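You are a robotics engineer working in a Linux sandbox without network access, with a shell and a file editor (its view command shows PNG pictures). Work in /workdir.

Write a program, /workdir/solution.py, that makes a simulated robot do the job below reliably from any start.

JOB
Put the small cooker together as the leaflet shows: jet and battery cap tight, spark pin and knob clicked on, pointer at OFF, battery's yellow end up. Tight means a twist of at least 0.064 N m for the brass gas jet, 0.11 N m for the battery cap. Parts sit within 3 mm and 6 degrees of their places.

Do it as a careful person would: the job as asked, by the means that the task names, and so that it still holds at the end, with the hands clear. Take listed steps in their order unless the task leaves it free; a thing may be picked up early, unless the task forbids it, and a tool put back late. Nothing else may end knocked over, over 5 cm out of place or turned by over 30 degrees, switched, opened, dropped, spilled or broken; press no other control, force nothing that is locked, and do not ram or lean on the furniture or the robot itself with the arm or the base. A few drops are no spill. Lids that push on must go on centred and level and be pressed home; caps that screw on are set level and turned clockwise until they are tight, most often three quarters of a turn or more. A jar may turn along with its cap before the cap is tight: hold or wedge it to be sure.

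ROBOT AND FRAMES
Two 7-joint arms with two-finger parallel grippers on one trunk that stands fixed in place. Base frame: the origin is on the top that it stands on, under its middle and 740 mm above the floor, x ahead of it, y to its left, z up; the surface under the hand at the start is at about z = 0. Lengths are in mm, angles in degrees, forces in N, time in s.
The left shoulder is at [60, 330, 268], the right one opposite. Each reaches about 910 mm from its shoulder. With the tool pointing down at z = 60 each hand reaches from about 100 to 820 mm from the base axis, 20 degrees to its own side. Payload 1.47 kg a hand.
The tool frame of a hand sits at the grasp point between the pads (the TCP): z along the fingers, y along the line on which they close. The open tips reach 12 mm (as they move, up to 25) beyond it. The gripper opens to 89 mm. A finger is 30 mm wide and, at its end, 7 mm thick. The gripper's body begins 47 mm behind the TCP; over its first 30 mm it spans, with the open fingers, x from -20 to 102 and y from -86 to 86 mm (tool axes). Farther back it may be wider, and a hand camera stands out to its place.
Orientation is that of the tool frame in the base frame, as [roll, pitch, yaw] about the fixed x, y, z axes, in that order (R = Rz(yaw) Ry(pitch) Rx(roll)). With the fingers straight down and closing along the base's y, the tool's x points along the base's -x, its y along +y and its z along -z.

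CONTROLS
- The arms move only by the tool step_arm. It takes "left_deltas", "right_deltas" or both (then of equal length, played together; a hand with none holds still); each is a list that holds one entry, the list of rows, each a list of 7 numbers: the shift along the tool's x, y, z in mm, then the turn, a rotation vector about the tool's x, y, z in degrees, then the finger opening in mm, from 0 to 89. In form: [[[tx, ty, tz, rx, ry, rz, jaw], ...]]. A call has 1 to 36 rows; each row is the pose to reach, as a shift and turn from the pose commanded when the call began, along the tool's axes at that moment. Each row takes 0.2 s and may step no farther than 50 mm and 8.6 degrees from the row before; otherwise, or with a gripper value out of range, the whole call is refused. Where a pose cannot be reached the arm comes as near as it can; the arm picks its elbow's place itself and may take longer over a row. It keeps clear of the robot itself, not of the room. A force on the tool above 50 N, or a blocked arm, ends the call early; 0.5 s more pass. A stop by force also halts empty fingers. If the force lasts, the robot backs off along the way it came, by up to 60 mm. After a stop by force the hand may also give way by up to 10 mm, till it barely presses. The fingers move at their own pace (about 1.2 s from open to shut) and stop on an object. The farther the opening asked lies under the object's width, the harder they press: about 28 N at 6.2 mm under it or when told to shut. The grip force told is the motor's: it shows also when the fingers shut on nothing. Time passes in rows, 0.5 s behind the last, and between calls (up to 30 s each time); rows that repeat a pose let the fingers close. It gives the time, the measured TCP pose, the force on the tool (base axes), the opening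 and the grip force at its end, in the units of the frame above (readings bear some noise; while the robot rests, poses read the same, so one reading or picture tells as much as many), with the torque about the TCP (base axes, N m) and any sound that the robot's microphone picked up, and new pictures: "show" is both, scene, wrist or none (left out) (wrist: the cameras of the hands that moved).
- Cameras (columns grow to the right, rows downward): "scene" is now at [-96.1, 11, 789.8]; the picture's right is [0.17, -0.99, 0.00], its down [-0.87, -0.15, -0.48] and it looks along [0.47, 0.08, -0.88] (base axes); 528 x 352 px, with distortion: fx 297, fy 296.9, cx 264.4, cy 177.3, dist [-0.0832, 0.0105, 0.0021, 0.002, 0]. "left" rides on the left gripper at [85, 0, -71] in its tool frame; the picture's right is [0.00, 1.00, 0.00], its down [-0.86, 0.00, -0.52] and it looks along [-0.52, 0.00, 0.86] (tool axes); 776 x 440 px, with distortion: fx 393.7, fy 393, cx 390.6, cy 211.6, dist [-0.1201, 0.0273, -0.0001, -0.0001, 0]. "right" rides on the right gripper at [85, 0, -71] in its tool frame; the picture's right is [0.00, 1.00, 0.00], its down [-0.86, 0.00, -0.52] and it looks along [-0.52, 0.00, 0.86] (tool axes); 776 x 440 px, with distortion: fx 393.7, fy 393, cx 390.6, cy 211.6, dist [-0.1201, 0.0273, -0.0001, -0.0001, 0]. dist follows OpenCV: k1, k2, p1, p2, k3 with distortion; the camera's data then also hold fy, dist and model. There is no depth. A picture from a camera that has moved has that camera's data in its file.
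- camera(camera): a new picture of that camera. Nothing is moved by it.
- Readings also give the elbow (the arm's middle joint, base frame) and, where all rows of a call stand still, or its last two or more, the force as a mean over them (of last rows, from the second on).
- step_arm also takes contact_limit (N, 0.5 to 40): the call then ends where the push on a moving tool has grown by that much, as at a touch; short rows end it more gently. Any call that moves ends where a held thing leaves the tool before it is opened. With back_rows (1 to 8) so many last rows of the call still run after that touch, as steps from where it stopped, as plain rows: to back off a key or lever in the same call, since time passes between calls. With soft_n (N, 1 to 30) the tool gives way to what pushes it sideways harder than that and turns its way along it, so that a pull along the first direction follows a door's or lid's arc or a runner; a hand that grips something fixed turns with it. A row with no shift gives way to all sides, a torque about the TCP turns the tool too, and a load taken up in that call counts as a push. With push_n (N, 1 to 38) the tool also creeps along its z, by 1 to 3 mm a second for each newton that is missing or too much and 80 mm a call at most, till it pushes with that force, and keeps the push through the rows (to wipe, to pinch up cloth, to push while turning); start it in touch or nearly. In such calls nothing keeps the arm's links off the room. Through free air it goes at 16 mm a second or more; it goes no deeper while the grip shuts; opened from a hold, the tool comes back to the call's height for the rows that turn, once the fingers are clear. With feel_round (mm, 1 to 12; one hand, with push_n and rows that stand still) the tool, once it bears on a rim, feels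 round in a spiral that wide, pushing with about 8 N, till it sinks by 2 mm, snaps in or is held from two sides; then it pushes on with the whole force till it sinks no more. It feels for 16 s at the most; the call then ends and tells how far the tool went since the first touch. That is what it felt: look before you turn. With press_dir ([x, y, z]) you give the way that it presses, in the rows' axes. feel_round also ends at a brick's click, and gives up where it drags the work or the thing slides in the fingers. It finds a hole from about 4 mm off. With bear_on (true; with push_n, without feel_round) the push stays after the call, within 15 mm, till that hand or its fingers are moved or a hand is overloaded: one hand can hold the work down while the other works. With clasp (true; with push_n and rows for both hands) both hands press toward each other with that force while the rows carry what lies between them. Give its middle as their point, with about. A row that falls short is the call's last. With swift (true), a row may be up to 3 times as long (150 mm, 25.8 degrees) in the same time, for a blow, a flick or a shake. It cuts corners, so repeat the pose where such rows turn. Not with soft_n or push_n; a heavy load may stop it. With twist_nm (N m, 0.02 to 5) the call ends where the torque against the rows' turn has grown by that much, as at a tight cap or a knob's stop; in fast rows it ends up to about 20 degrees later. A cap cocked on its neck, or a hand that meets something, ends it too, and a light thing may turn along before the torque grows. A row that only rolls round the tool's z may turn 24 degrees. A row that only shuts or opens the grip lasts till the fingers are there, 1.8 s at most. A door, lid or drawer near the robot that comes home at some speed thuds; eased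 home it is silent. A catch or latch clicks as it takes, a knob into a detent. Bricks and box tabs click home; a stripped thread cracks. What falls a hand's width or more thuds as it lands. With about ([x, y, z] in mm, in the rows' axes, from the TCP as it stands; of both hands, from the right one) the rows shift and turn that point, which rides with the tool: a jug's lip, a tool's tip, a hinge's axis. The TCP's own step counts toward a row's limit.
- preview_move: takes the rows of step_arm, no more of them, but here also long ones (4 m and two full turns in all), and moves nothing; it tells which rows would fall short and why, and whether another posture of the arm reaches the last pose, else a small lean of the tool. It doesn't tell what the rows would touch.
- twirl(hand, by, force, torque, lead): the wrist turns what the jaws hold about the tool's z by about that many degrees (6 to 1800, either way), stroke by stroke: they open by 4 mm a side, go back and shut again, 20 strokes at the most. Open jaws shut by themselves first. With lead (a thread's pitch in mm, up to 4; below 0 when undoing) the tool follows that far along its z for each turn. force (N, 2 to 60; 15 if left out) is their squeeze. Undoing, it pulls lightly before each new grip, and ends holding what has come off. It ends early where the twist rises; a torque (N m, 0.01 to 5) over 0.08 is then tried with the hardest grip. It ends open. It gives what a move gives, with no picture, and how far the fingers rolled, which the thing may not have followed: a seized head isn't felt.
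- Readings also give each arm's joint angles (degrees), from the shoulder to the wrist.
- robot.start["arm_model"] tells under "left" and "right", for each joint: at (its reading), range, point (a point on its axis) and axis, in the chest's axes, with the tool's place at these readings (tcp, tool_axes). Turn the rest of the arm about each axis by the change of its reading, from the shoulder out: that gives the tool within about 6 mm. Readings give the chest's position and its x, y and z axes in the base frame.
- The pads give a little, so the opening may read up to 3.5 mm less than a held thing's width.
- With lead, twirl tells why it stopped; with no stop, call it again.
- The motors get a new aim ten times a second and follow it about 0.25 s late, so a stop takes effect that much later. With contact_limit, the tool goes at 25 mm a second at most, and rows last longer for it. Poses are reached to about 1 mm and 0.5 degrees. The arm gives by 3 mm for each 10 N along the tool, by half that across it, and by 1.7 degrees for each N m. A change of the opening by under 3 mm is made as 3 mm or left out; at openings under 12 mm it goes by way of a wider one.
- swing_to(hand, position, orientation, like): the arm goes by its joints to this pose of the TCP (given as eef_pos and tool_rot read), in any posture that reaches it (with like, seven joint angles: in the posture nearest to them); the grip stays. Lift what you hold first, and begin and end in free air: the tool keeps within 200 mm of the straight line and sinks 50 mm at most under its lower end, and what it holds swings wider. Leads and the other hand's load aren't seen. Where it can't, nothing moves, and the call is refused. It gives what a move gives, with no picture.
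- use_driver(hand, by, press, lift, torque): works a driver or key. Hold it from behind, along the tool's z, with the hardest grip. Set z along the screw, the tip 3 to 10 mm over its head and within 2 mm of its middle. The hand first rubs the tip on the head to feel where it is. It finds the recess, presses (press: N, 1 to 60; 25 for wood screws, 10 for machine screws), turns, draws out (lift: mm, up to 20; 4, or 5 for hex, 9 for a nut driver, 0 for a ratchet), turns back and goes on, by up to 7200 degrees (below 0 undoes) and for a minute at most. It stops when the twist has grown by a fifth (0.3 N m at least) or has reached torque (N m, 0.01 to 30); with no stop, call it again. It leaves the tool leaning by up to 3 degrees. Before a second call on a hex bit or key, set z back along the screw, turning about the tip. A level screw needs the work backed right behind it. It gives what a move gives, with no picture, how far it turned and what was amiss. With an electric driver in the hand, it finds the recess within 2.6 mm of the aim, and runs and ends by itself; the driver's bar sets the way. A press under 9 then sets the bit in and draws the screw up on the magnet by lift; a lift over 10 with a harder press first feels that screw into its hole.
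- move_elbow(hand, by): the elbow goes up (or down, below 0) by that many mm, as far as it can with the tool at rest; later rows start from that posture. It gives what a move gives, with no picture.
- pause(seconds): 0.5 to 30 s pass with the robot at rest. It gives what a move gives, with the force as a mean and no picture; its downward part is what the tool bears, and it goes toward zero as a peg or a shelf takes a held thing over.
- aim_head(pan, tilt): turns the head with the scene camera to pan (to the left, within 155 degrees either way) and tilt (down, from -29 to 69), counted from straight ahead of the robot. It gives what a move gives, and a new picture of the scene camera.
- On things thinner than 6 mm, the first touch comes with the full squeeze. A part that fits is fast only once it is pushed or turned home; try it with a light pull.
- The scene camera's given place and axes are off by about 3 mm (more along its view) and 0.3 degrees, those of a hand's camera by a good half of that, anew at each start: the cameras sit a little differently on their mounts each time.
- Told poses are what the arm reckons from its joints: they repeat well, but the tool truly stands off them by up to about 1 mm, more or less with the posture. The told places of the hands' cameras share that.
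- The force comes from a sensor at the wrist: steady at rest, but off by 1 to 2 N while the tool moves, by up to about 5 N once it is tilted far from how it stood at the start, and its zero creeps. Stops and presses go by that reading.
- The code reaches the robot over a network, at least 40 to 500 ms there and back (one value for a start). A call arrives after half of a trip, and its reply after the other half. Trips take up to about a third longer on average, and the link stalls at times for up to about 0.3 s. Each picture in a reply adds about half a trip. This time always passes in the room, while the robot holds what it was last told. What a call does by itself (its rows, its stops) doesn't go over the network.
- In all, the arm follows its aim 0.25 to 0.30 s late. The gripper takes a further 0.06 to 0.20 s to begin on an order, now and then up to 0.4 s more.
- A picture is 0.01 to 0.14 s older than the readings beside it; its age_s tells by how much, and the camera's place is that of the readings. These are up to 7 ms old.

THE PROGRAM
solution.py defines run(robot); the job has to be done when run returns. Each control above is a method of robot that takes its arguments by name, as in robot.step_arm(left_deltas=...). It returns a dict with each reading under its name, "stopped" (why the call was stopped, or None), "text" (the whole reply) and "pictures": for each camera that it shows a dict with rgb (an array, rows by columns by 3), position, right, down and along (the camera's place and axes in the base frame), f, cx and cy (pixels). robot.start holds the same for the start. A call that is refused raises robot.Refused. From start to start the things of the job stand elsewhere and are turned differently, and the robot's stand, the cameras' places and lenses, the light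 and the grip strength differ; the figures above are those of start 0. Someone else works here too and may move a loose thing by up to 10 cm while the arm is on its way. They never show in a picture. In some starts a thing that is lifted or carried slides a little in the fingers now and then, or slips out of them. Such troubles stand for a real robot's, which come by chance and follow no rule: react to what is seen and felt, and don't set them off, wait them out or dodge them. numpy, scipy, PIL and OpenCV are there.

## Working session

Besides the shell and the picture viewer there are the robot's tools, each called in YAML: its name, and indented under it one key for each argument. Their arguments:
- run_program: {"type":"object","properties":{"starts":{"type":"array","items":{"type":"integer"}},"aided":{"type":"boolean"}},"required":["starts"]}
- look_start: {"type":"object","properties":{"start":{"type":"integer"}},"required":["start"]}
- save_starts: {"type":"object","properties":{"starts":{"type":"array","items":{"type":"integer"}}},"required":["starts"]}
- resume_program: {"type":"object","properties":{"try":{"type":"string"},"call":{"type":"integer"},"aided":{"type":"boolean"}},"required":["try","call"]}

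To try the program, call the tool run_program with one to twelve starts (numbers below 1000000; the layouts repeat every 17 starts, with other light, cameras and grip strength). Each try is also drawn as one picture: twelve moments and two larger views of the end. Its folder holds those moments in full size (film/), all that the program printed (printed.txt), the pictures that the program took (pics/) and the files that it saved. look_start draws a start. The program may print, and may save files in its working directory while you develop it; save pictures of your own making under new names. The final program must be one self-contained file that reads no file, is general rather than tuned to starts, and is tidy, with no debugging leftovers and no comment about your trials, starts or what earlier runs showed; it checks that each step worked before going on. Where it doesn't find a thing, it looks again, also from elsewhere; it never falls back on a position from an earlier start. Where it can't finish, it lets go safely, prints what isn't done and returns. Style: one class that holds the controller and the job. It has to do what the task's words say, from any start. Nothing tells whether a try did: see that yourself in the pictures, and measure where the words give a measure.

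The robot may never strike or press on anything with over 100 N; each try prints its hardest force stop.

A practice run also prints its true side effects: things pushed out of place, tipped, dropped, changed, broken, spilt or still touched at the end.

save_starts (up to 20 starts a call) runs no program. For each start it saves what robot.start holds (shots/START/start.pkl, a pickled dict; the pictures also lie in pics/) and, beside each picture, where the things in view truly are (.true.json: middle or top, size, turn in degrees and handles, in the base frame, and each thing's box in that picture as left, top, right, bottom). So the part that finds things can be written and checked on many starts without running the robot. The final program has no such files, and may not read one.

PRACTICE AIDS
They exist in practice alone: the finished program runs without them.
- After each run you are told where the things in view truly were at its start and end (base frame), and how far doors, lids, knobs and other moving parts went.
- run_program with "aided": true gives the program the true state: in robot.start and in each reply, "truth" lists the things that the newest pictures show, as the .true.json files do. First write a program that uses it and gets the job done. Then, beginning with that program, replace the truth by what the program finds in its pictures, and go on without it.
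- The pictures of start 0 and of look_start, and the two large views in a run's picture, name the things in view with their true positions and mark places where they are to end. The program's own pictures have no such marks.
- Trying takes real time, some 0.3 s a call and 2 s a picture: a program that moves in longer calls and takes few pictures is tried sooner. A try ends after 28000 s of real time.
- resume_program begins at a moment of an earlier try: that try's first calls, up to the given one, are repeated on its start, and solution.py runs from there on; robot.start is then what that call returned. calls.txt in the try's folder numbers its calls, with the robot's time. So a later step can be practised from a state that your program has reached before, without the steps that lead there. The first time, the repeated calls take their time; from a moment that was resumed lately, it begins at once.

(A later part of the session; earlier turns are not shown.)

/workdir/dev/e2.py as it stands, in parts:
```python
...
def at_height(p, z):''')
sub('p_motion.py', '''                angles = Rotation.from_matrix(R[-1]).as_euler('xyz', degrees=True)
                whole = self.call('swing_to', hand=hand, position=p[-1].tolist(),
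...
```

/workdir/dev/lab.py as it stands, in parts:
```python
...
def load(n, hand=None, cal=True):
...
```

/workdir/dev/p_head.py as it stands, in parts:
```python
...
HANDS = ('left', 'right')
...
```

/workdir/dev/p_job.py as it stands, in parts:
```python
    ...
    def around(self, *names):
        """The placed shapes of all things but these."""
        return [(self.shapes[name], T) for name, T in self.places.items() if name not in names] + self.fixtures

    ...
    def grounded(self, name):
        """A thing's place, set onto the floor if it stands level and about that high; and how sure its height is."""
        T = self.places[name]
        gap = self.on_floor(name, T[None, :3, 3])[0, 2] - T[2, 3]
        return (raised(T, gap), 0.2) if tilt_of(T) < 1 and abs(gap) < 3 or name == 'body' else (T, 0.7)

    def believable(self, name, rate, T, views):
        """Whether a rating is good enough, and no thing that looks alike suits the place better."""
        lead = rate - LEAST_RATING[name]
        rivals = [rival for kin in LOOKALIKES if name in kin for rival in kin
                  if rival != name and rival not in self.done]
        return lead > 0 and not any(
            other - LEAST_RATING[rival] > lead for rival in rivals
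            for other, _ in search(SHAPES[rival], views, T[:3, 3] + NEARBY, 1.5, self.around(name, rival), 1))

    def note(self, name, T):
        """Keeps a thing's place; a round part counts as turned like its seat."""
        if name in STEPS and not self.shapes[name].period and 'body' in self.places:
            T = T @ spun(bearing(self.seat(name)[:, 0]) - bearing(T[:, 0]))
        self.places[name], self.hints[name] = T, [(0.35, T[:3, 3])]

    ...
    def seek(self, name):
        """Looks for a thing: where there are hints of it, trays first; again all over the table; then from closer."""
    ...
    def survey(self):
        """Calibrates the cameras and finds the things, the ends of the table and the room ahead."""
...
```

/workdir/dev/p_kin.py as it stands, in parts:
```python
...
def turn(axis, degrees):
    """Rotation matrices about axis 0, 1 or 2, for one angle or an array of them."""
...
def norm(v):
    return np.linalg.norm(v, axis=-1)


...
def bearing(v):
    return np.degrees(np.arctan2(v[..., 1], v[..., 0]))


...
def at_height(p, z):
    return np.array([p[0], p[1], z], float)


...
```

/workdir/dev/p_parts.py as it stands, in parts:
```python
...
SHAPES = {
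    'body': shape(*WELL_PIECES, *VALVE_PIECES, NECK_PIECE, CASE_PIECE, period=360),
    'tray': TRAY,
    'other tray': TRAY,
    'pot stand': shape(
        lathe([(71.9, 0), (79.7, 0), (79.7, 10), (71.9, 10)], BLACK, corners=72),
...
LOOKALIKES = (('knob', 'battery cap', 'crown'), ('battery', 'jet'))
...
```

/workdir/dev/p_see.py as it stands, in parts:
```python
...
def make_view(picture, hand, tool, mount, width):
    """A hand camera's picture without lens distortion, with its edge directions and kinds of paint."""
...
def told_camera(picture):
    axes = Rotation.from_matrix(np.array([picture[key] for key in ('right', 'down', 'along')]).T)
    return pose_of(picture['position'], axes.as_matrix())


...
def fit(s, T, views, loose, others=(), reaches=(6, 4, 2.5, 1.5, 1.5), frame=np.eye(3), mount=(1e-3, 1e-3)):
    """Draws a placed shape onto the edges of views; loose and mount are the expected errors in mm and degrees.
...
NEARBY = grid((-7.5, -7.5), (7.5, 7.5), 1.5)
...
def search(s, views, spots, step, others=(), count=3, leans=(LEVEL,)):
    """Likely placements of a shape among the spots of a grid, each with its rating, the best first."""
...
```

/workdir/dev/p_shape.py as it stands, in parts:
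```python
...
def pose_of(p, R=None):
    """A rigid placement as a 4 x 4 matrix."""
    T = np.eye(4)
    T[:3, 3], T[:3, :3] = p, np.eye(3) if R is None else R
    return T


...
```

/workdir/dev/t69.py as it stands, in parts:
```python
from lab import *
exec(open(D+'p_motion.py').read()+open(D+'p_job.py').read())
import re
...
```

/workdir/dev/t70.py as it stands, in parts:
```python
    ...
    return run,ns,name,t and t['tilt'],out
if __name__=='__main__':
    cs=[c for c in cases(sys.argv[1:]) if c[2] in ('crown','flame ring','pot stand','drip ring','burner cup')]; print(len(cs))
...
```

run_program:
  starts: [3436,3437,3438,3439,3440,3441,3442,3443,3444,3445,3446,3447]

```text
start 3436: the program ran to its end; ended at 947 s after 397 calls; force stops 0; side effects: none; picture: runs/066_start3436/film.png
truly, at the start (base frame, mm): small cooker body middle [303.0, 30.0, 45.0], turned -12.0 degrees; burner cup middle [146.0, 473.0, 21.0], turned 136.0 degrees; drip ring middle [408.0, -260.0, 10.0], turned -90.0 degrees; brass flame ring middle [235.0, 361.0, 14.0], turned -80.0 degrees; burner crown middle [247.0, 288.0, 13.0], turned -80.0 degrees; round pot stand middle [376.0, 393.0, 29.0], turned -80.0 degrees; knob collar middle [232.0, -213.0, 9.0], turned 165.0 degrees; ignition battery middle [453.0, -375.0, 29.0], turned -90.0 degrees; brass gas jet middle [313.0, -375.0, 14.0], turned 90.0 degrees; spark pin middle [383.0, -375.0, 26.0], turned 90.0 degrees; flame knob middle [238.0, -297.0, 18.0], turned -106.0 degrees; battery cap middle [248.0, -375.0, 17.0], turned 90.0 degrees; fittings tray middle [353.0, -290.0, 9.0], turned -90.0 degrees; leaflet middle [627.0, 60.0, 133.0], turned -91.0 degrees; burner tray middle [332.0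, 386.0, 7.0], turned -80.0 degrees
truly, at the end (base frame, mm): small cooker body middle [303.0, 30.0, 45.0], turned -12.0 degrees; burner cup middle [246.0, 42.0, 71.0], turned 17.0 degrees; drip ring middle [246.0, 42.0, 76.0], turned -1.0 degrees; brass flame ring middle [247.0, 42.0, 94.0], turned -139.0 degrees; burner crown middle [246.0, 42.0, 105.0], turned -80.0 degrees; round pot stand middle [247.0, 42.0, 95.0], turned 169.0 degrees; knob collar middle [372.0, -39.0, 75.0], turned -150.0 degrees; spark pin middle [254.0, 78.0, 72.0], turned 146.0 degrees; flame knob middle [373.0, -38.0, 93.0], turned -11.0 degrees; battery cap middle [395.0, 67.0, 83.0], turned 93.0 degrees; burner tray middle [332.0, 386.0, 7.0], turned -80.0 degrees; fittings tray middle [353.0, -290.0, 9.0], turned -90.0 degrees

start 3437: the program ran to its end; ended at 806 s after 367 calls; force stops 0; side effects: none; picture: runs/066_start3437/film.png
truly, at the start (base frame, mm): small cooker body middle [285.0, -123.0, 45.0], turned -93.0 degrees; burner cup middle [132.0, 210.0, 21.0], turned 166.0 degrees; drip ring middle [385.0, -427.0, 10.0], turned -96.0 degrees; brass flame ring middle [218.0, 339.0, 12.0], turned 40.0 degrees; burner crown middle [253.0, 108.0, 13.0], turned -90.0 degrees; round pot stand middle [398.0, 190.0, 29.0], turned -90.0 degrees; knob collar middle [250.0, -372.0, 9.0], turned -96.0 degrees; ignition battery middle [419.0, -546.0, 29.0], turned -96.0 degrees; brass gas jet middle [279.0, -533.0, 14.0], turned 84.0 degrees; spark pin middle [349.0, -540.0, 26.0], turned 84.0 degrees; flame knob middle [242.0, -454.0, 18.0], turned -46.0 degrees; battery cap middle [215.0, -527.0, 17.0], turned 84.0 degrees; leaflet middle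 [616.0, -114.0, 133.0], turned -90.0 degrees; burner tray middle [353.0, 190.0, 7.0], turned -90.0 degrees
truly, at the end (base frame, mm): small cooker body middle [285.0, -123.0, 45.0], turned -93.0 degrees; burner cup middle [289.0, -66.0, 71.0], turned -134.0 degrees; drip ring middle [290.0, -65.0, 76.0], turned -95.0 degrees; brass flame ring middle [289.0, -66.0, 94.0], turned -94.0 degrees; burner crown middle [290.0, -66.0, 105.0], turned -120.0 degrees; round pot stand middle [289.0, -66.0, 95.0], turned -93.0 degrees; knob collar middle [228.0, -202.0, 75.0], turned -96.0 degrees; spark pin middle [326.0, -68.0, 72.0], turned -141.0 degrees; flame knob middle [229.0, -202.0, 93.0], turned -93.0 degrees; battery cap middle [335.0, -209.0, 83.0], turned 104.0 degrees; fittings tray middle [327.0, -452.0, 9.0], turned -96.0 degrees; burner tray middle [353.0, 190.0, 7.0], turned -90.0 degrees

start 3438: the program ran to its end; ended at 594 s after 256 calls; force stops 0; side effects: none; picture: runs/066_start3438/film.png
truly, at the start (base frame, mm): small cooker body middle [320.0, 66.0, 45.0], turned -93.0 degrees; burner cup middle [83.0, 458.0, 21.0], turned -104.0 degrees; drip ring middle [408.0, -210.0, 10.0], turned -90.0 degrees; brass flame ring middle [255.0, 412.0, 14.0], turned 26.0 degrees; burner crown middle [253.0, 308.0, 13.0], turned -90.0 degrees; round pot stand middle [398.0, 390.0, 29.0], turned -90.0 degrees; knob collar middle [289.0, -166.0, 9.0], turned -113.0 degrees; ignition battery middle [453.0, -325.0, 29.0], turned -90.0 degrees; spark pin middle [383.0, -325.0, 26.0], turned 90.0 degrees; flame knob middle [268.0, -250.0, 18.0], turned -40.0 degrees; battery cap middle [248.0, -325.0, 17.0], turned 90.0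 degrees; leaflet middle [621.0, 118.0, 133.0], turned -91.0 degrees; fittings tray middle [353.0, -240.0, 9.0], turned -90.0 degrees; burner tray middle [353.0, 390.0, 7.0], turned -90.0 degrees
truly, at the end (base frame, mm): small cooker body middle [320.0, 66.0, 45.0], turned -93.0 degrees; burner cup middle [100.0, 454.0, 24.0], turned 18.0 degrees; drip ring middle [408.0, -210.0, 10.0], turned -90.0 degrees; brass flame ring middle [255.0, 412.0, 14.0], turned 26.0 degrees; burner crown middle [253.0, 308.0, 13.0], turned -90.0 degrees; round pot stand middle [398.0, 390.0, 29.0], turned -90.0 degrees; knob collar middle [289.0, -166.0, 9.0], turned -113.0 degrees; ignition battery middle [453.0, -325.0, 29.0], turned -90.0 degrees; brass gas jet middle [322.0, 123.0, 66.0], turned -179.0 degrees; spark pin middle [360.0, 122.0, 72.0], turned -163.0 degrees; flame knob middle [268.0, -250.0, 18.0], turned -40.0 degrees; battery cap middle [248.0, -325.0, 17.0], turned 90.0 degrees; burner tray middle [353.0, 390.0, 7.0], turned -90.0 degrees; fittings tray middle [353.0, -240.0, 9.0], turned -90.0 degrees
Stopped: the burner cup would not go into its place. Not done: burner cup, drip ring, flame ring, crown, collar, knob, battery, battery cap, pot stand.

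start 3439: the program ran to its end; ended at 868 s after 401 calls; force stops 0; side effects: none; picture: runs/066_start3439/film.png
truly, at the start (base frame, mm): small cooker body middle [312.0, 97.0, 45.0], turned -15.0 degrees; burner cup middle [124.0, 553.0, 21.0], turned -43.0 degrees; drip ring middle [387.0, -180.0, 10.0], turned -85.0 degrees; brass flame ring middle [253.0, 432.0, 14.0], turned -90.0 degrees; burner crown middle [253.0, 358.0, 13.0], turned -90.0 degrees; round pot stand middle [398.0, 440.0, 29.0], turned -90.0 degrees; knob collar middle [222.0, -142.0, 9.0], turned 87.0 degrees; ignition battery middle [442.0, -291.0, 29.0], turned -85.0 degrees; brass gas jet middle [302.0, -303.0, 14.0], turned 95.0 degrees; spark pin middle [372.0, -297.0, 26.0], turned 95.0 degrees; flame knob middle [254.0, -255.0, 18.0], turned 13.0 degrees; battery cap middle [238.0, -309.0, 17.0], turned 95.0 degrees; fittings tray middle [335.0, -215.0, 9.0], turned -85.0 degrees; burner tray middle [353.0, 440.0, 7.0], turned -90.0 degrees; leaflet middle [628.0, 145.0, 133.0], turned -91.0 degrees
truly, at the end (base frame, mm): small cooker body middle [312.0, 97.0, 45.0], turned -15.0 degrees; burner cup middle [257.0, 112.0, 71.0], turned 152.0 degrees; drip ring middle [257.0, 111.0, 76.0], turned -10.0 degrees; brass flame ring middle [257.0, 111.0, 94.0], turned 179.0 degrees; burner crown middle [257.0, 112.0, 105.0], turned -180.0 degrees; round pot stand middle [257.0, 111.0, 95.0], turned 164.0 degrees; knob collar middle [378.0, 25.0, 75.0], turned 58.0 degrees; spark pin middle [267.0, 148.0, 72.0], turned 96.0 degrees; flame knob middle [378.0, 24.0, 93.0], turned -15.0 degrees; battery cap middle [406.0, 128.0, 83.0], turned 65.0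 degrees; burner tray middle [353.0, 440.0, 7.0], turned -90.0 degrees; fittings tray middle [335.0, -215.0, 9.0], turned -85.0 degrees; leaflet middle [628.0, 145.0, 133.0], turned -91.0 degrees

start 3440: the program ran to its end; ended at 939 s after 383 calls; force stops 0; side effects: none; picture: runs/066_start3440/film.png
truly, at the start (base frame, mm): small cooker body middle [262.0, 134.0, 45.0], turned -170.0 degrees; drip ring middle [408.0, -110.0, 10.0], turned -90.0 degrees; brass flame ring middle [253.0, 482.0, 14.0], turned -90.0 degrees; burner crown middle [253.0, 408.0, 13.0], turned -90.0 degrees; round pot stand middle [398.0, 490.0, 29.0], turned -90.0 degrees; knob collar middle [242.0, -74.0, 9.0], turned -1.0 degrees; ignition battery middle [453.0, -225.0, 29.0], turned -90.0 degrees; brass gas jet middle [313.0, -225.0, 14.0], turned 90.0 degrees; spark pin middle [383.0, -225.0, 26.0], turned 90.0 degrees; flame knob middle [283.0, -152.0, 18.0], turned 39.0 degrees; battery cap middle [248.0, -225.0, 17.0], turned 90.0 degrees; fittings tray middle [353.0, -140.0, 9.0], turned -90.0 degrees; leaflet middle [618.0, 185.0, 133.0], turned -90.0 degrees; burner tray middle [353.0, 490.0, 7.0], turned -90.0 degrees
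truly, at the end (base frame, mm): small cooker body middle [262.0, 134.0, 45.0], turned -170.0 degrees; burner cup middle [319.0, 145.0, 71.0], turned -2.0 degrees; drip ring middle [319.0, 145.0, 76.0], turned -89.0 degrees; brass flame ring middle [319.0, 145.0, 94.0], turned -109.0 degrees; burner crown middle [319.0, 145.0, 105.0], turned -90.0 degrees; round pot stand middle [319.0, 145.0, 95.0], turned -169.0 degrees; knob collar middle [171.0, 171.0, 75.0], turned 59.0 degrees; spark pin middle [325.0, 108.0, 72.0], turned -139.0 degrees; flame knob middle [171.0, 170.0, 93.0], turned -169.0 degrees; battery cap middle [190.0, 65.0, 83.0], turned 47.0 degrees; burner tray middle [353.0, 490.0, 7.0], turned -90.0 degrees; fittings tray middle [353.0, -140.0, 9.0], turned -90.0 degrees; leaflet middle [618.0, 185.0, 133.0], turned -90.0 degrees

start 3441: the program ran to its end; ended at 785 s after 378 calls; force stops 0; side effects: none; picture: runs/066_start3441/film.png
truly, at the start (base frame, mm): small cooker body middle [262.0, 96.0, 45.0], turned -173.0 degrees; burner cup middle [155.0, 509.0, 21.0], turned 97.0 degrees; drip ring middle [402.0, -216.0, 10.0], turned -96.0 degrees; brass flame ring middle [253.0, 382.0, 14.0], turned -90.0 degrees; burner crown middle [253.0, 308.0, 13.0], turned -90.0 degrees; round pot stand middle [398.0, 390.0, 29.0], turned -90.0 degrees; knob collar middle [236.0, -148.0, 9.0], turned 135.0 degrees; ignition battery middle [435.0, -335.0, 29.0], turned -96.0 degrees; brass gas jet middle [296.0, -321.0, 14.0], turned 84.0 degrees; spark pin middle [366.0, -328.0, 26.0], turned 84.0 degrees; flame knob middle [260.0, -229.0, 18.0], turned -30.0 degrees; battery cap middle [231.0, -315.0, 17.0],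 turned 84.0 degrees; fittings tray middle [344.0, -241.0, 9.0], turned -96.0 degrees; leaflet middle [618.0, 85.0, 133.0], turned -90.0 degrees; burner tray middle [353.0, 390.0, 7.0], turned -90.0 degrees
truly, at the end (base frame, mm): small cooker body middle [262.0, 96.0, 45.0], turned -173.0 degrees; burner cup middle [319.0, 104.0, 71.0], turned 8.0 degrees; drip ring middle [319.0, 103.0, 76.0], turned -36.0 degrees; brass flame ring middle [319.0, 104.0, 94.0], turned -150.0 degrees; burner crown middle [319.0, 104.0, 105.0], turned -75.0 degrees; round pot stand middle [319.0, 104.0, 95.0], turned -172.0 degrees; knob collar middle [173.0, 138.0, 75.0], turned 135.0 degrees; spark pin middle [323.0, 67.0, 72.0], turned 169.0 degrees; flame knob middle [173.0, 137.0, 93.0], turned -173.0 degrees; battery cap middle [187.0, 31.0, 83.0], turned 58.0 degrees; burner tray middle [353.0, 390.0, 7.0], turned -90.0 degrees; fittings tray middle [344.0, -241.0, 9.0], turned -96.0 degrees

start 3442: the program ran to its end; ended at 895 s after 465 calls; force stops 0; side effects: none; picture: runs/066_start3442/film.png
truly, at the start (base frame, mm): small cooker body middle [215.0, 16.0, 45.0], turned -86.0 degrees; drip ring middle [332.0, -280.0, 10.0], turned -89.0 degrees; brass flame ring middle [180.0, 342.0, 14.0], turned 150.0 degrees; burner crown middle [200.0, 265.0, 13.0], turned -90.0 degrees; round pot stand middle [344.0, 348.0, 29.0], turned -90.0 degrees; knob collar middle [192.0, -240.0, 9.0], turned -89.0 degrees; ignition battery middle [379.0, -395.0, 29.0], turned -89.0 degrees; spark pin middle [309.0, -396.0, 26.0], turned 91.0 degrees; flame knob middle [223.0, -306.0, 18.0], turned 100.0 degrees; leaflet middle [570.0, -36.0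, 133.0], turned -88.0 degrees; fittings tray middle [278.0, -311.0, 9.0], turned -89.0 degrees; burner tray middle [299.0, 348.0, 7.0], turned -90.0 degrees
truly, at the end (base frame, mm): small cooker body middle [215.0, 16.0, 45.0], turned -87.0 degrees; burner cup middle [211.0, 73.0, 71.0], turned 31.0 degrees; drip ring middle [212.0, 73.0, 76.0], turned -76.0 degrees; brass flame ring middle [212.0, 73.0, 94.0], turned -75.0 degrees; burner crown middle [213.0, 73.0, 105.0], turned 120.0 degrees; round pot stand middle [211.0, 73.0, 95.0], turned -87.0 degrees; knob collar middle [167.0, -70.0, 75.0], turned -132.0 degrees; spark pin middle [249.0, 76.0, 72.0], turned -91.0 degrees; flame knob middle [168.0, -69.0, 93.0], turned -87.0 degrees; battery cap middle [275.0, -63.0, 83.0], turned 113.0 degrees; burner tray middle [299.0, 348.0, 7.0], turned -90.0 degrees; fittings tray middle [278.0, -311.0, 9.0], turned -89.0 degrees

start 3443: the program ran to its end; ended at 845 s after 391 calls; force stops 0; side effects: none; picture: runs/066_start3443/film.png
truly, at the start (base frame, mm): small cooker body middle [307.0, 177.0, 45.0], turned -7.0 degrees; burner cup middle [62.0, 579.0, 21.0], turned -17.0 degrees; drip ring middle [387.0, -126.0, 10.0], turned -104.0 degrees; brass flame ring middle [106.0, 497.0, 10.0], turned -90.0 degrees; burner crown middle [253.0, 408.0, 13.0], turned -90.0 degrees; round pot stand middle [398.0, 490.0, 29.0], turned -90.0 degrees; knob collar middle [244.0, -54.0, 9.0], turned -149.0 degrees; ignition battery middle [402.0, -249.0, 29.0], turned -104.0 degrees; brass gas jet middle [267.0, -215.0, 14.0], turned 76.0 degrees; spark pin middle [335.0, -232.0, 26.0], turned 76.0 degrees; flame knob middle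 [251.0, -136.0, 18.0], turned -54.0 degrees; battery cap middle [204.0, -199.0, 17.0], turned 76.0 degrees; fittings tray middle [326.0, -142.0, 9.0], turned -104.0 degrees; leaflet middle [619.0, 225.0, 133.0], turned -90.0 degrees; burner tray middle [353.0, 490.0, 7.0], turned -90.0 degrees
truly, at the end (base frame, mm): small cooker body middle [307.0, 177.0, 45.0], turned -7.0 degrees; burner cup middle [250.0, 184.0, 71.0], turned -106.0 degrees; drip ring middle [251.0, 184.0, 76.0], turned -164.0 degrees; brass flame ring middle [251.0, 184.0, 94.0], turned 48.0 degrees; burner crown middle [252.0, 184.0, 105.0], turned -135.0 degrees; round pot stand middle [251.0, 184.0, 95.0], turned -97.0 degrees; knob collar middle [382.0, 114.0, 75.0], turned -109.0 degrees; spark pin middle [255.0, 221.0, 72.0], turned 61.0 degrees; flame knob middle [382.0, 115.0, 93.0], turned -7.0 degrees; battery cap middle [396.0, 221.0, 83.0], turned -176.0 degrees; burner tray middle [353.0, 490.0, 7.0], turned -90.0 degrees; leaflet middle [619.0, 225.0, 133.0], turned -90.0 degrees; fittings tray middle [326.0, -142.0, 9.0], turned -104.0 degrees

start 3444: the program ran to its end; ended at 851 s after 387 calls; force stops 0; side effects: none; picture: runs/066_start3444/film.png
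truly, at the start (base frame, mm): small cooker body middle [307.0, -127.0, 45.0], turned 22.0 degrees; burner cup middle [253.0, 268.0, 25.0], turned -90.0 degrees; drip ring middle [371.0, -394.0, 10.0], turned 74.0 degrees; burner crown middle [253.0, 108.0, 13.0], turned -90.0 degrees; round pot stand middle [398.0, 190.0, 29.0], turned -90.0 degrees; knob collar middle [231.0, -370.0, 9.0], turned 102.0 degrees; ignition battery middle [447.0, -531.0, 29.0], turned -92.0 degrees; brass gas jet middle [308.0, -527.0, 14.0], turned 88.0 degrees; spark pin middle [378.0, -529.0, 26.0], turned 88.0 degrees; flame knob middle [224.0, -450.0, 18.0], turned 49.0 degrees; battery cap middle [243.0, -525.0, 17.0], turned 88.0 degrees; leaflet middle [618.0, -115.0, 133.0], turned -90.0 degrees; burner tray middle [353.0, 190.0, 7.0], turned -90.0 degrees
truly, at the end (base frame, mm): small cooker body middle [307.0, -127.0, 45.0], turned 22.0 degrees; burner cup middle [254.0, -149.0, 71.0], turned -45.0 degrees; drip ring middle [255.0, -148.0, 76.0], turned 72.0 degrees; brass flame ring middle [254.0, -149.0, 94.0], turned -45.0 degrees; burner crown middle [254.0, -149.0, 105.0], turned -90.0 degrees; round pot stand middle [254.0, -149.0, 95.0], turned -158.0 degrees; knob collar middle [403.0, -145.0, 75.0], turned -168.0 degrees; spark pin middle [240.0, -114.0, 72.0], turned -173.0 degrees; flame knob middle [403.0, -144.0, 93.0], turned 22.0 degrees; battery cap middle [363.0, -45.0, 83.0], turned 179.0 degrees; fittings tray middle [350.0, -443.0, 9.0], turned -92.0 degrees; burner tray middle [353.0, 190.0, 7.0], turned -90.0 degrees

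start 3445: the program ran to its end; ended at 398 s after 252 calls; force stops 0; side effects: none; picture: runs/066_start3445/film.png
truly, at the start (base frame, mm): small cooker body middle [315.0, -132.0, 45.0], turned -89.0 degrees; burner cup middle [132.0, 184.0, 21.0], turned -163.0 degrees; drip ring middle [412.0, -417.0, 10.0], turned -103.0 degrees; brass flame ring middle [230.0, 289.0, 15.0], turned -102.0 degrees; burner crown middle [253.0, 108.0, 13.0], turned -90.0 degrees; round pot stand middle [398.0, 190.0, 29.0], turned -90.0 degrees; knob collar middle [259.0, -381.0, 9.0], turned -94.0 degrees; ignition battery middle [432.0, -551.0, 29.0], turned -94.0 degrees; brass gas jet middle [293.0, -541.0, 14.0], turned 86.0 degrees; spark pin middle [362.0, -546.0, 26.0], turned 86.0 degrees; flame knob middle [279.0, -467.0, 18.0], turned -168.0 degrees; battery cap middle [228.0, -536.0, 17.0], turned 86.0 degrees; leaflet middle [628.0, -103.0, 133.0], turned -89.0 degrees; burner tray middle [353.0, 190.0, 7.0], turned -90.0 degrees
truly, at the end (base frame, mm): small cooker body middle [315.0, -132.0, 45.0], turned -89.0 degrees; burner cup middle [132.0, 184.0, 21.0], turned -163.0 degrees; drip ring middle [412.0, -417.0, 10.0], turned -103.0 degrees; brass flame ring middle [230.0, 289.0, 15.0], turned -102.0 degrees; burner crown middle [253.0, 108.0, 13.0], turned -90.0 degrees; round pot stand middle [398.0, 190.0, 29.0], turned -90.0 degrees; knob collar middle [259.0, -381.0, 9.0], turned -94.0 degrees; ignition battery middle [432.0, -551.0, 29.0], turned -94.0 degrees; brass gas jet middle [293.0, -541.0, 14.0], turned 86.0 degrees; spark pin middle [362.0, -546.0, 26.0], turned 86.0 degrees; flame knob middle [279.0,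 -467.0, 18.0], turned -168.0 degrees; battery cap middle [228.0, -536.0, 17.0], turned 86.0 degrees; fittings tray middle [339.0, -459.0, 9.0], turned -94.0 degrees; burner tray middle [353.0, 190.0, 7.0], turned -90.0 degrees; leaflet middle [628.0, -103.0, 133.0], turned -89.0 degrees
Stopped: the knob is not to be found. Not done: jet, spark pin, burner cup, drip ring, flame ring, crown, collar, knob, battery, battery cap, pot stand.

start 3446: the program ran to its end; ended at 838 s after 400 calls; force stops 0; side effects: none; picture: runs/066_start3446/film.png
truly, at the start (base frame, mm): small cooker body middle [248.0, 85.0, 45.0], turned -171.0 degrees; drip ring middle [358.0, -210.0, 10.0], turned -90.0 degrees; brass flame ring middle [197.0, 398.0, 14.0], turned -90.0 degrees; burner crown middle [197.0, 324.0, 13.0], turned -90.0 degrees; round pot stand middle [343.0, 405.0, 29.0], turned -90.0 degrees; knob collar middle [182.0, -160.0, 9.0], turned 23.0 degrees; ignition battery middle [403.0, -325.0, 29.0], turned -90.0 degrees; brass gas jet middle [263.0, -325.0, 14.0], turned 90.0 degrees; spark pin middle [333.0, -325.0, 26.0], turned 90.0 degrees; flame knob middle [218.0, -250.0, 18.0], turned -40.0 degrees; battery cap middle [198.0, -325.0, 17.0], turned 90.0 degrees; leaflet middle [571.0, 72.0, 133.0], turned -92.0 degrees; fittings tray middle [303.0, -240.0, 9.0], turned -90.0 degrees; burner tray middle [298.0, 405.0, 7.0], turned -90.0 degrees
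truly, at the end (base frame, mm): small cooker body middle [248.0, 85.0, 45.0], turned -171.0 degrees; burner cup middle [306.0, 93.0, 71.0], turned 67.0 degrees; drip ring middle [305.0, 94.0, 76.0], turned -60.0 degrees; brass flame ring middle [305.0, 93.0, 94.0], turned 104.0 degrees; burner crown middle [305.0, 94.0, 105.0], turned 120.0 degrees; round pot stand middle [306.0, 94.0, 95.0], turned -171.0 degrees; knob collar middle [159.0, 123.0, 75.0], turned -7.0 degrees; spark pin middle [311.0, 57.0, 72.0], turned 125.0 degrees; flame knob middle [159.0, 124.0, 93.0], turned -171.0 degrees; battery cap middle [175.0, 18.0, 83.0], turned 180.0 degrees; burner tray middle [298.0, 405.0, 7.0], turned -90.0 degrees; fittings tray middle [303.0, -240.0, 9.0], turned -90.0 degrees

start 3447: the program ran to its end; ended at 782 s after 384 calls; force stops 0; side effects: none; picture: runs/066_start3447/film.png
truly, at the start (base frame, mm): small cooker body middle [237.0, -111.0, 45.0], turned 174.0 degrees; burner cup middle [202.0, 342.0, 21.0], turned -89.0 degrees; drip ring middle [403.0, -415.0, 10.0], turned -118.0 degrees; brass flame ring middle [49.0, 194.0, 10.0], turned 169.0 degrees; burner crown middle [253.0, 108.0, 13.0], turned -90.0 degrees; round pot stand middle [398.0, 190.0, 29.0], turned -90.0 degrees; knob collar middle [262.0, -364.0, 9.0], turned 20.0 degrees; ignition battery middle [441.0, -541.0, 29.0], turned -91.0 degrees; brass gas jet middle [301.0, -538.0, 14.0], turned 89.0 degrees; spark pin middle [371.0, -540.0, 26.0], turned 89.0 degrees; flame knob middle [258.0, -462.0, 18.0], turned -41.0 degrees; battery cap middle [236.0, -536.0, 17.0], turned 89.0 degrees; leaflet middle [629.0, -113.0, 133.0], turned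 -89.0 degrees; fittings tray middle [344.0, -454.0, 9.0], turned -91.0 degrees; burner tray middle [353.0, 190.0, 7.0], turned -90.0 degrees
truly, at the end (base frame, mm): small cooker body middle [237.0, -111.0, 45.0], turned 174.0 degrees; burner cup middle [295.0, -117.0, 71.0], turned -59.0 degrees; drip ring middle [295.0, -117.0, 76.0], turned -88.0 degrees; brass flame ring middle [295.0, -118.0, 94.0], turned 49.0 degrees; burner crown middle [295.0, -118.0, 105.0], turned -90.0 degrees; round pot stand middle [294.0, -117.0, 95.0], turned -96.0 degrees; knob collar middle [161.0, -50.0, 75.0], turned -174.0 degrees; spark pin middle [290.0, -155.0, 72.0], turned 179.0 degrees; flame knob middle [160.0, -51.0, 93.0], turned 174.0 degrees; battery cap middle [149.0, -157.0, 83.0], turned 153.0 degrees; fittings tray middle [344.0, -454.0, 9.0], turned -91.0 degrees; burner tray middle [353.0, 190.0, 7.0], turned -90.0 degrees
```

```bash
cd /workdir/dev; cat lab.py; ls ../runs/066_start3445; ls ../runs/066_start3445/pics | head -8; ls ../runs/066_start3445/pics | wc -l; head -c 700 ../runs/066_start3445/pics/$(ls ../runs/066_start3445/pics | grep json | sed -n 5p); echo; head -5 ../runs/066_start3445/calls.txt | cut -c1-250; cat t66.py | head -40
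```

```text
import pickle, glob, sys, os, time
D='/workdir/dev/'
for f in ('p_head.py','p_kin.py','p_shape.py','p_parts.py','p_see.py'): exec(open(D+f).read())
np.set_printoptions(precision=2, suppress=True, linewidth=170)
R0='/workdir/runs/'
NOM=pose_of([85,0,-71],np.array([[0,1,0],[-0.856,0,-0.517],[-0.517,0,0.856]]).T); NOM[:3,:3]=Rotation.from_matrix(NOM[:3,:3]).as_matrix()
MOUNTS=pickle.load(open(D+'mounts.pkl','rb')) if os.path.exists(D+'mounts.pkl') else {}
NAMES={'body':'small cooker body','jet':'brass gas jet','flame ring':'brass flame ring','crown':'burner crown','collar':'knob collar','knob':'flame knob','battery':'ignition battery','pot stand':'round pot stand'}
def load(n, hand=None, cal=True):
    n=n if n.startswith('/') else R0+n
    d=pickle.load(open(n+'.pkl','rb')); p,R=d['pose']; start=int(n.split('_start')[1].split('/')[0])
    if hand is None:
        b=os.path.basename(n)
        if start==0: hand='right' if (np.array(d['pic']['position'])-p-R@[85,0,-71])[2]<0 else 'left'
        else: hand='left' if any(k in b for k in ('left','sv_0','sv_3','burner','flamering','stand')) else 'right'
    v=make_view(d['pic'],hand,pose_of(p,R),MOUNTS.get((start,hand),NOM) if cal else NOM,d.get('width') or 89)
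    v.name=os.path.basename(n); v.truth={t['name']:t for t in d.get('truth') or []}; v.pic=d['pic']; v.rgb=(v.tone/16)**2-25
    return v
def truth(views,name):
    for v in views[::-1]:
        t=v.truth.get(NAMES.get(name,name))
        if t:
            R=turn(2,t['yaw']+90*(name=='knob')); p=at_height(t['centre'],t['foot_top_z'][0])
            return pose_of(p+(R@[-57.5,0,0] if name=='body' else 0),R)
def crop(v, things, size=420, pad=12, draw=True, others=None, whole=False):
    s,T=things[0]; px=project(v,carry(T,s.points))[0]; px=np.clip(px,0,CANVAS)
    c=(px.min(0)+px.max(0))/2; half=(px.max(0)-px.min(0)).max()/2+pad; k=size/(2*half)
    M=np.array([[k,0,size/2-k*c[0]],[0,k,size/2-k*c[1]]]); sz=(size,size)
    if whole: M=np.eye(3)[:2]*size/900; sz=(size,size*510//900)
    im=cv2.warpAffine(v.rgb[:,:,::-1],M,sz,flags=cv2.INTER_CUBIC); im=(np.clip(im/255,0,1)**0.75*255).astype(np.uint8).copy()
    if draw:
        for s,T in things:
            px=project(v,outline(v,s,T,[t for t in things if t[0] is not s]+(v.covers if others is None else others),2000)[0])[0]
            for q in px@M[:,:2].T+M[:,2]:
                if np.abs(q).max()<5000: cv2.circle(im,tuple(int(x) for x in np.round(q*8)),7,(255,0,255),-1,cv2.LINE_AA,3)
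    cv2.putText(im,v.name,(4,14),0,0.5,(0,0,255),1)
    return im
def sheet(ims,cols,out='/tmp/a.png'):
    ims=list(ims)
    while len(ims)%cols: ims.append(ims[0]*0)
    cv2.imwrite(out,np.vstack([np.hstack(ims[i:i+cols]) for i in range(0,len(ims),cols)]))
def six(T): return np.r_[T[:3,3],Rotation.from_matrix(T[:3,:3]).as_rotvec(degrees=True)]
inv=np.linalg.inv
from scipy.spatial import cKDTree
def dimfit(build,P,groups,loose,mount=(1e-3,1e-3),reaches=(3,2,1.5,1.5,1.5),sd=2,others=lambda g:(),hold=0):
    """groups: list of dict(views,T)"""
    P=dict(P); P0=dict(P); keys=list(P); nk=len(keys); NS=lambda P:build(SimpleNamespace(**P))
    for g in groups: g.setdefault('T0',g['T']); g.setdefault('cams',[v.camera.copy() for v in g['views']]); g['x']=np.zeros(12+3*len(g['views']))
    sd0=sd
    for it,reach in enumerate(reaches):
        sd=1e-4 if it<hold else sd0
        s=NS(P); ds=[]
        for k in keys:
            s2=NS({**P,k:P[k]+1e-3})
            if len(s2.points)!=len(s.points): s2=NS({**P,k:P[k]-1e-3}); sg=-1
            else: sg=1
            ds.append(sg*(s2.points-s.points)*1e3 if len(s2.points)==len(s.points) else np.clip(sg*(s2.points[cKDTree(s2.points).query(s.points)[1]]-s.points)*1e3,-1,1))
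        ds=np.array(ds); tree=cKDTree(s.points); blocks=[]
        for g in groups:
            x=g['x']; T=g['T']=pose_of(g['T0'][:3,3])@nudge(x[:6])@pose_of(np.zeros(3),g['T0'][:3,:3]); R=[];O=[];W=[]
            for k,view in enumerate(g['views']):
                view.camera=pose_of(-x[12+3*k:15+3*k])@g['cams'][k]@nudge(x[6:12])
                pts,ac,ln,off,sure=matches(view,s,T,others(g),reach); c=project(view,pts)[1]
                near=np.c_[ac,-np.sum(ac*c[:,:2],1)/c[:,2]]*view.focal/c[:,2:]; far=near@view.camera[:3,:3].T
                row=np.zeros((len(c),nk+len(x))); i=tree.query(carry(inv(T),pts))[1]
                row[:,:nk]=np.einsum('knj,nj->nk',ds[:,i],far@T[:3,:3]); row[:,nk:nk+12]=np.c_[far,np.cross(pts-T[:3,3],far),-near,np.cross(near,c)]; row[:,nk+12+3*k:nk+15+3*k]=far
                R.append(row);O.append(off);W.append(sure**2*np.minimum(ln,8)/12)
            lo=g.get('loose',loose); sp=np.r_[lo[:3],np.radians(lo[3:]),[mount[0]]*3,[np.radians(mount[1])]*3,[0.25]*3*len(g['views'])]
            blocks.append([np.vstack(R),np.concatenate(O),np.concatenate(W),sp,x,np.zeros(nk+len(x))])
        for scale in np.array([1,.6,.4,.3,.3])*reach:
            H=np.eye(nk)/sd**2; b=-np.array([P[k]-P0[k] for k in keys])/sd**2; keep=[]
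            for R,O,W,sp,x,step in blocks:
                w=W/(scale**2+(O-R@step)**2); A=R.T*w@R; c=R.T@(w*O); D=np.linalg.inv(A[nk:,nk:]+np.diag(sp**-2)); e=c[nk:]-x/sp**2
                H+=A[:nk,:nk]-A[:nk,nk:]@D@A[nk:,:nk]; b+=c[:nk]-A[:nk,nk:]@D@e; keep.append((D,e,A[nk:,:nk]))
            dp=np.linalg.solve(H,b)
            for B,(D,e,A) in zip(blocks,keep): B[5]=np.r_[dp,D@(e-A@dp)]
        for k,d in zip(keys,dp): P[k]+=d
        for B in blocks: B[4]+=B[5][nk:]
    print(' '.join('%s=%.2f(%.2f)'%(k,P[k],e) for k,e in zip(keys,np.sqrt(np.diag(inv(H))))))
    return P,NS(P)
def blank(c,r,z0,z1):
    s=shape(lathe([(0,z0),(r,z0),(r,z1),(0,z1)],at=c)); s.crease[:]=False; s.sides[:]=0; s.quads=s.quads[:1]*0; s.normals=s.normals[:1]; return s
FULL={'jet':'brassgasjet','spark pin':'sparkpin','drip ring':'dripring','collar':'knobcollar','knob':'flameknob','battery':'ignitionbattery','battery cap':'batterycap','burner cup':'burnercup','flame ring':'brassflamering','crown':'burnercrown','pot stand':'roundpotstand'}
import json
def metas(run):
    return {m['n']:m for m in pickle.load(open(R0+run+'/meta.pkl','rb'))}
def got(run,n,mount=None):
    m=metas(run)[n]; ns=sorted(metas(run)); fs=sorted((f[:-4] for f in glob.glob(R0+run+'/pics/*.png') if 'scene' not in f),key=lambda f:int(os.path.basename(f).split('_')[0])); base=fs[len(fs)-len(ns)+ns.index(n)]
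    pic=json.load(open(base+'.json')); pic['rgb']=cv2.imread(base+'.png')[:,:,::-1]
    v=make_view(pic,m['hand'],m['tool'],m['mount'] if mount is None else mount,m['width']); v.name='%s#%d'%(run[:3],n); v.truth=m['truth']; v.rgb=(v.tone/16)**2-25; v.m=m; v.raw=pic['rgb']
    return v
calls.txt
film
film.png
pics
printed.txt
solution.py
000_left.json
000_left.png
000_right.json
000_right.png
000_scene.json
000_scene.png
004_left.json
004_left.png
162
{"position": [400.0, 480.7, 420.3], "right": [0.4213, 0.9069, -0.0003], "down": [0.9069, -0.4213, -0.0012], "along": [-0.0013, 0.0003, -1.0], "f": 393.7, "cx": 390.6, "cy": 211.6, "fy": 393.0, "dist": [-0.1201, 0.0273, -0.0001, -0.0001, 0], "model": "radial", "age_s": 0.117}
1 6.1 s swing_to
2 7.2 s step_arm
3 7.2 s camera
4 9.8 s swing_to
5 11.7 s step_arm
from t65 import *
np.set_printoptions(precision=1,suppress=True)
c=setup(8); name='jet'; print(c.places['jet'][:3,3],c.places['battery cap'][:3,3],c.wall)
for p,yaw in (((168,-352),72),((168,-352),68),((168,-352),76),((152,-367),90)):
    c.places[name]=pose_of([*p,4],turn(2,yaw))
    print(p,yaw,takes(c,name),c.next_move(name,0.3)[0] is not None)
    for extra,hold in STEPS[name].holds:
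        out=''
        for tool in turns(c.places[name],60)@inv(hold):
            st=c.stance('right',[above(tool,hold),tool])[0]
            w=c.width(name,hold); gap=min(hand_gap(tool,w,w+9,carry(T,s.points)) for s,T in c.around(name))
            qs=[postures(c.arms['right'],t) for t in (above(tool,hold),tool)]
            cl=[c.clearance('right',q).max() if len(q) else -99 for q in qs]
            out+=' | y%4.0f gap%5.1f st%6.0f cl%4.0f%4.0f'%(bearing(-tool[:,0]),gap,min(st,99999),*cl)
        print('%4.0f'%extra,out)
```

View /workdir/runs/066_start3445/film.png

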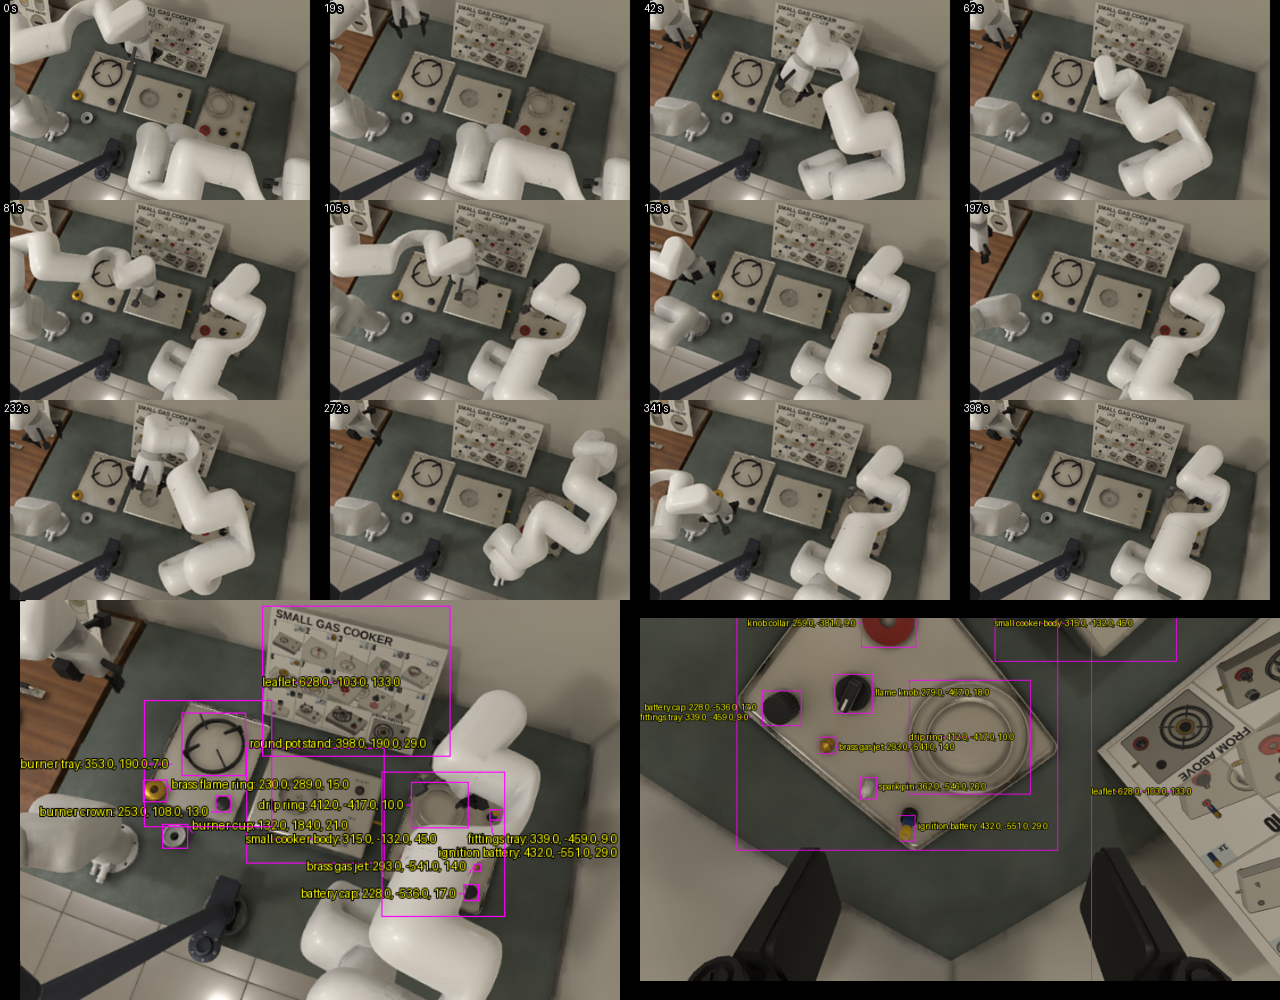

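```bash
cd /workdir/dev; ls ../shots | head -30 | tr '\n' ' '; cat > replay.py <<'EOF'
import sys, glob, json, os, pickle, time
D='/workdir/dev/'
for f in ('p_head.py','p_kin.py','p_shape.py','p_parts.py','p_see.py'): exec(open(D+f).read())
exec(open(D+'p_motion.py').read()+open(D+'p_job.py').read())
np.set_printoptions(precision=1, suppress=True, linewidth=170)
START=pickle.load(open(sorted(glob.glob('/workdir/shots/*/start.pkl'))[0],'rb'))
NOM=pose_of([85,0,-71],Rotation.from_matrix(np.array([[0,1,0],[-0.856,0,-0.517],[-0.517,0,0.856]]).T).as_matrix())
def pictures(run):
    out=[]
    for f in sorted(glob.glob('/workdir/runs/%s/pics/*.json'%run),key=lambda f:int(os.path.basename(f).split('_')[0])):
        b=os.path.basename(f)[:-5]
        if b.startswith('000') or 'scene' in b or 'true' in b: continue
        out.append((b,f))
    return out
def pic(f):
    p=json.load(open(f)); p['rgb']=cv2.imread(f[:-5]+'.png')[:,:,::-1]; return p
class Replay(Cooker):
    def __init__(s,run):
        super().__init__(SimpleNamespace(start=START,Refused=KeyError)); s.pics=pictures(run); s.k=0; s.mounts={h:NOM.copy() for h in HANDS}; s.seen={}
    def make_room(s,*a): pass
    def move(s,*a,**k): return True
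    def tool(s): return told_camera(json.load(open(s.pics[s.k][1])))@inv(NOM)
    def near(s,T): return np.abs((T-s.tool())*[60,60,60,1]).max()<8
    def visit(s,hand,tools): return s.k<len(s.pics) and any(s.near(T) for T in tools)
    def look(s,hand):
        b,f=s.pics[s.k]; v=make_view(pic(f),hand,s.tool(),s.mounts[hand],89); s.k+=1; v.name=b; v.rgb=(v.tone/16)**2-25; s.seen[b]=v; return v
    def calibrate(s,hand):
        s.seek('body'); body=s.grounded('body')[0]; views=[]
        while norm((s.tool()-body)[:2,3])<15 and s.pics[s.k][0].endswith(hand): views.append(s.look(hand))
        body, shift = fit(SHAPES['body'], body, views, [5, 5, 0.2, 0.2, 0.2, 2],reaches=(12, 8, 6, 4, 2.5, 1.5, 1.5), mount=(2.5, 0.25))
        s.mounts[hand]=s.mounts[hand]@shift; s.note('body', pose_of(at_height(body[:3, 3], 0), turn(2, bearing(body[:, 0])))); print('cal',hand,len(views))
    def candidates(s,name,views,about):
        r=super().candidates(name,views,about); print('  cand',name,[v.name[:3] for v in views],['%.2f %s y%.0f'%(a,T[:3,3],bearing(T[:,0])) for a,_,T in r[:3]]); return r
    def believable(s,name,rate,T,views):
        ok=super().believable(name,rate,T,views)
        rivals=[(r,round(o,2)) for kin in LOOKALIKES if name in kin for r in kin if r!=name for o,_ in search(SHAPES[r], views, T[:3, 3] + NEARBY, 1.5, s.around(name, r), 1)]
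        print('    believable',name,'%.2f'%rate,ok,rivals); return ok
if __name__=='__main__':
    c=Replay(sys.argv[1])
    try: c.survey()
    except Exception as e: print('ERR',repr(e))
    pickle.dump((c.places,c.mounts),open('/tmp/replay.pkl','wb'))
    for k,T in c.places.items(): print(k,T[:3,3])
EOF
timeout 500 python3 replay.py 066_start3445 2>&1 | cut -c1-220 | head -90
```

```text
0 1 10 11 12 13 14 15 16 2 3 4 5 6 7 8 9   cand body ['004', '008', '012', '015', '020', '024', '029', '033'] ['0.67 [313.8 -75.7   1.7] y-89', '0.67 [313.9 -75.6   1.7] y-89', '0.66 [313.6 -75.7   1.7] y-89']
    believable body 0.67 True []
cal right 7
cal left 7
  cand tray ['004', '008', '012', '015', '020', '024', '029', '033'] ['0.82 [ 336.9 -457.2    1.9] y86', '0.71 [352.9 191.6  -0.3] y90', '0.41 [316.7 190.   -1.2] y90']
    believable tray 0.82 True []
  cand other tray ['004', '008', '012', '015', '020', '024', '029', '033'] ['0.71 [352.9 191.6  -0.3] y90', '0.41 [316.7 190.   -1.2] y90', '0.38 [406.5 190.2  -1.3] y90']
    believable other tray 0.71 True []
  cand pot stand ['004', '008', '012', '015', '020', '024', '029', '033'] ['0.74 [397.5 190.3   3.4] y0', '0.26 [396.8 182.2   3.6] y85', '0.25 [389.8 190.3   4.2] y85']
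    believable pot stand 0.74 True []
  cand drip ring ['004', '008', '012', '015', '020', '024', '029', '033'] ['0.62 [ 411.1 -417.     3.7] y-0', '0.43 [ 404.7 -416.8    2.8] y0', '0.27 [ 413.2 -402.1    4.3] y0']
    believable drip ring 0.62 True []
  cand collar ['004', '008', '012', '015', '020', '024', '029', '033'] ['0.87 [ 258.  -380.8    4.3] y-0', '0.29 [ 258.5 -375.1    4.5] y-0', '0.25 [ 264.1 -382.     4.1] y-0']
    believable collar 0.87 True []
  cand flame ring ['004', '008', '012', '015', '020', '024', '029', '033'] ['0.49 [229.8 288.7   4.3] y0', '0.27 [232.2 282.9   4.3] y0', '0.26 [227.8 283.3   3.4] y-0']
  cand burner cup ['004', '008', '012', '015', '020', '024', '029', '033'] ['0.69 [131.7 184.2  -1.3] y-0', '0.36 [130.6 178.7  -0.2] y-0', '0.29 [125.4 185.9   0.3] y0']
    believable burner cup 0.69 True []
  cand knob ['004', '008', '012', '015', '020', '024', '029', '033'] ['0.65 [ 277.6 -466.3    3.7] y-77', '0.27 [252.2 106.7   3. ] y-2', '0.18 [ 224.5 -537.9    4.5] y-28']
    believable knob 0.65 True [('battery cap', np.float64(0.48)), ('crown', np.float64(0.73))]
  cand battery cap ['004', '008', '012', '015', '020', '024', '029', '033'] ['0.72 [ 226.6 -536.1    5. ] y0', '0.41 [251.9 108.3   4.9] y0', '0.38 [ 226.9 -528.     4.1] y-0']
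    believable battery cap 0.72 True [('knob', np.float64(0.22)), ('crown', np.float64(0.35))]
  cand crown ['004', '008', '012', '015', '020', '024', '029', '033'] ['0.71 [252.6 108.2   2.9] y0', '0.36 [252.4 103.7   4.7] y0', '0.28 [259.  108.7   4.3] y0']
    believable crown 0.71 True [('knob', np.float64(0.26)), ('battery cap', np.float64(0.42))]
  cand battery ['004', '008', '012', '015', '020', '024', '029', '033'] ['0.41 [ 431.1 -550.1    3.8] y0', '0.13 [ 430.2 -542.1    3.7] y0', '0.11 [249.5 283.8   4.3] y0']
  cand jet ['004', '008', '012', '015', '020', '024', '029', '033'] ['0.58 [ 291.5 -540.4    4.1] y26', '0.21 [249.4 290.3   3.9] y-6', '0.20 [248.  275.5   4. ] y0']
  cand spark pin ['004', '008', '012', '015', '020', '024', '029', '033'] ['0.39 [ 361.4 -545.4    4.2] y0', '0.25 [ 195.4 -512.9    3.9] y0', '0.24 [ 193.9 -534.6    4. ] y0']
  cand jet ['091', '094'] ['0.66 [ 291.5 -540.4    4. ] y26', '0.20 [ 295.2 -545.5    4.1] y14', '0.03 [ 363.2 -547.     4. ] y8']
    believable jet 0.66 True [('battery', np.float64(0.1))]
  cand spark pin ['098', '101'] ['0.63 [ 361.4 -545.5    4.5] y0', '0.18 [ 471.7 -490.4    4. ] y-0', '0.14 [ 473.9 -468.8    4. ] y-0']
    believable spark pin 0.63 True []
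  cand flame ring ['106', '109'] ['0.65 [230.5 288.3   4.7] y0', '0.33 [233.5 288.1   5.6] y0', '0.24 [233.4 281.4   3.8] y-0']
    believable flame ring 0.65 True []
ERR RuntimeError('the battery is not to be found')
body [314.5 -75.6   0. ]
tray [ 336.9 -457.2    1.9]
other tray [352.9 191.6  -0.3]
pot stand [397.5 190.3   3.4]
drip ring [ 411.1 -417.     3.7]
collar [ 258.  -380.8    4.3]
burner cup [131.7 184.2  -1.3]
knob [ 277.6 -466.3    3.7]
battery cap [ 226.6 -536.1    5. ]
crown [252.6 108.2   2.9]
jet [ 291.5 -540.4    4. ]
spark pin [ 361.4 -545.5    4.5]
flame ring [230.5 288.3   4.7]
```

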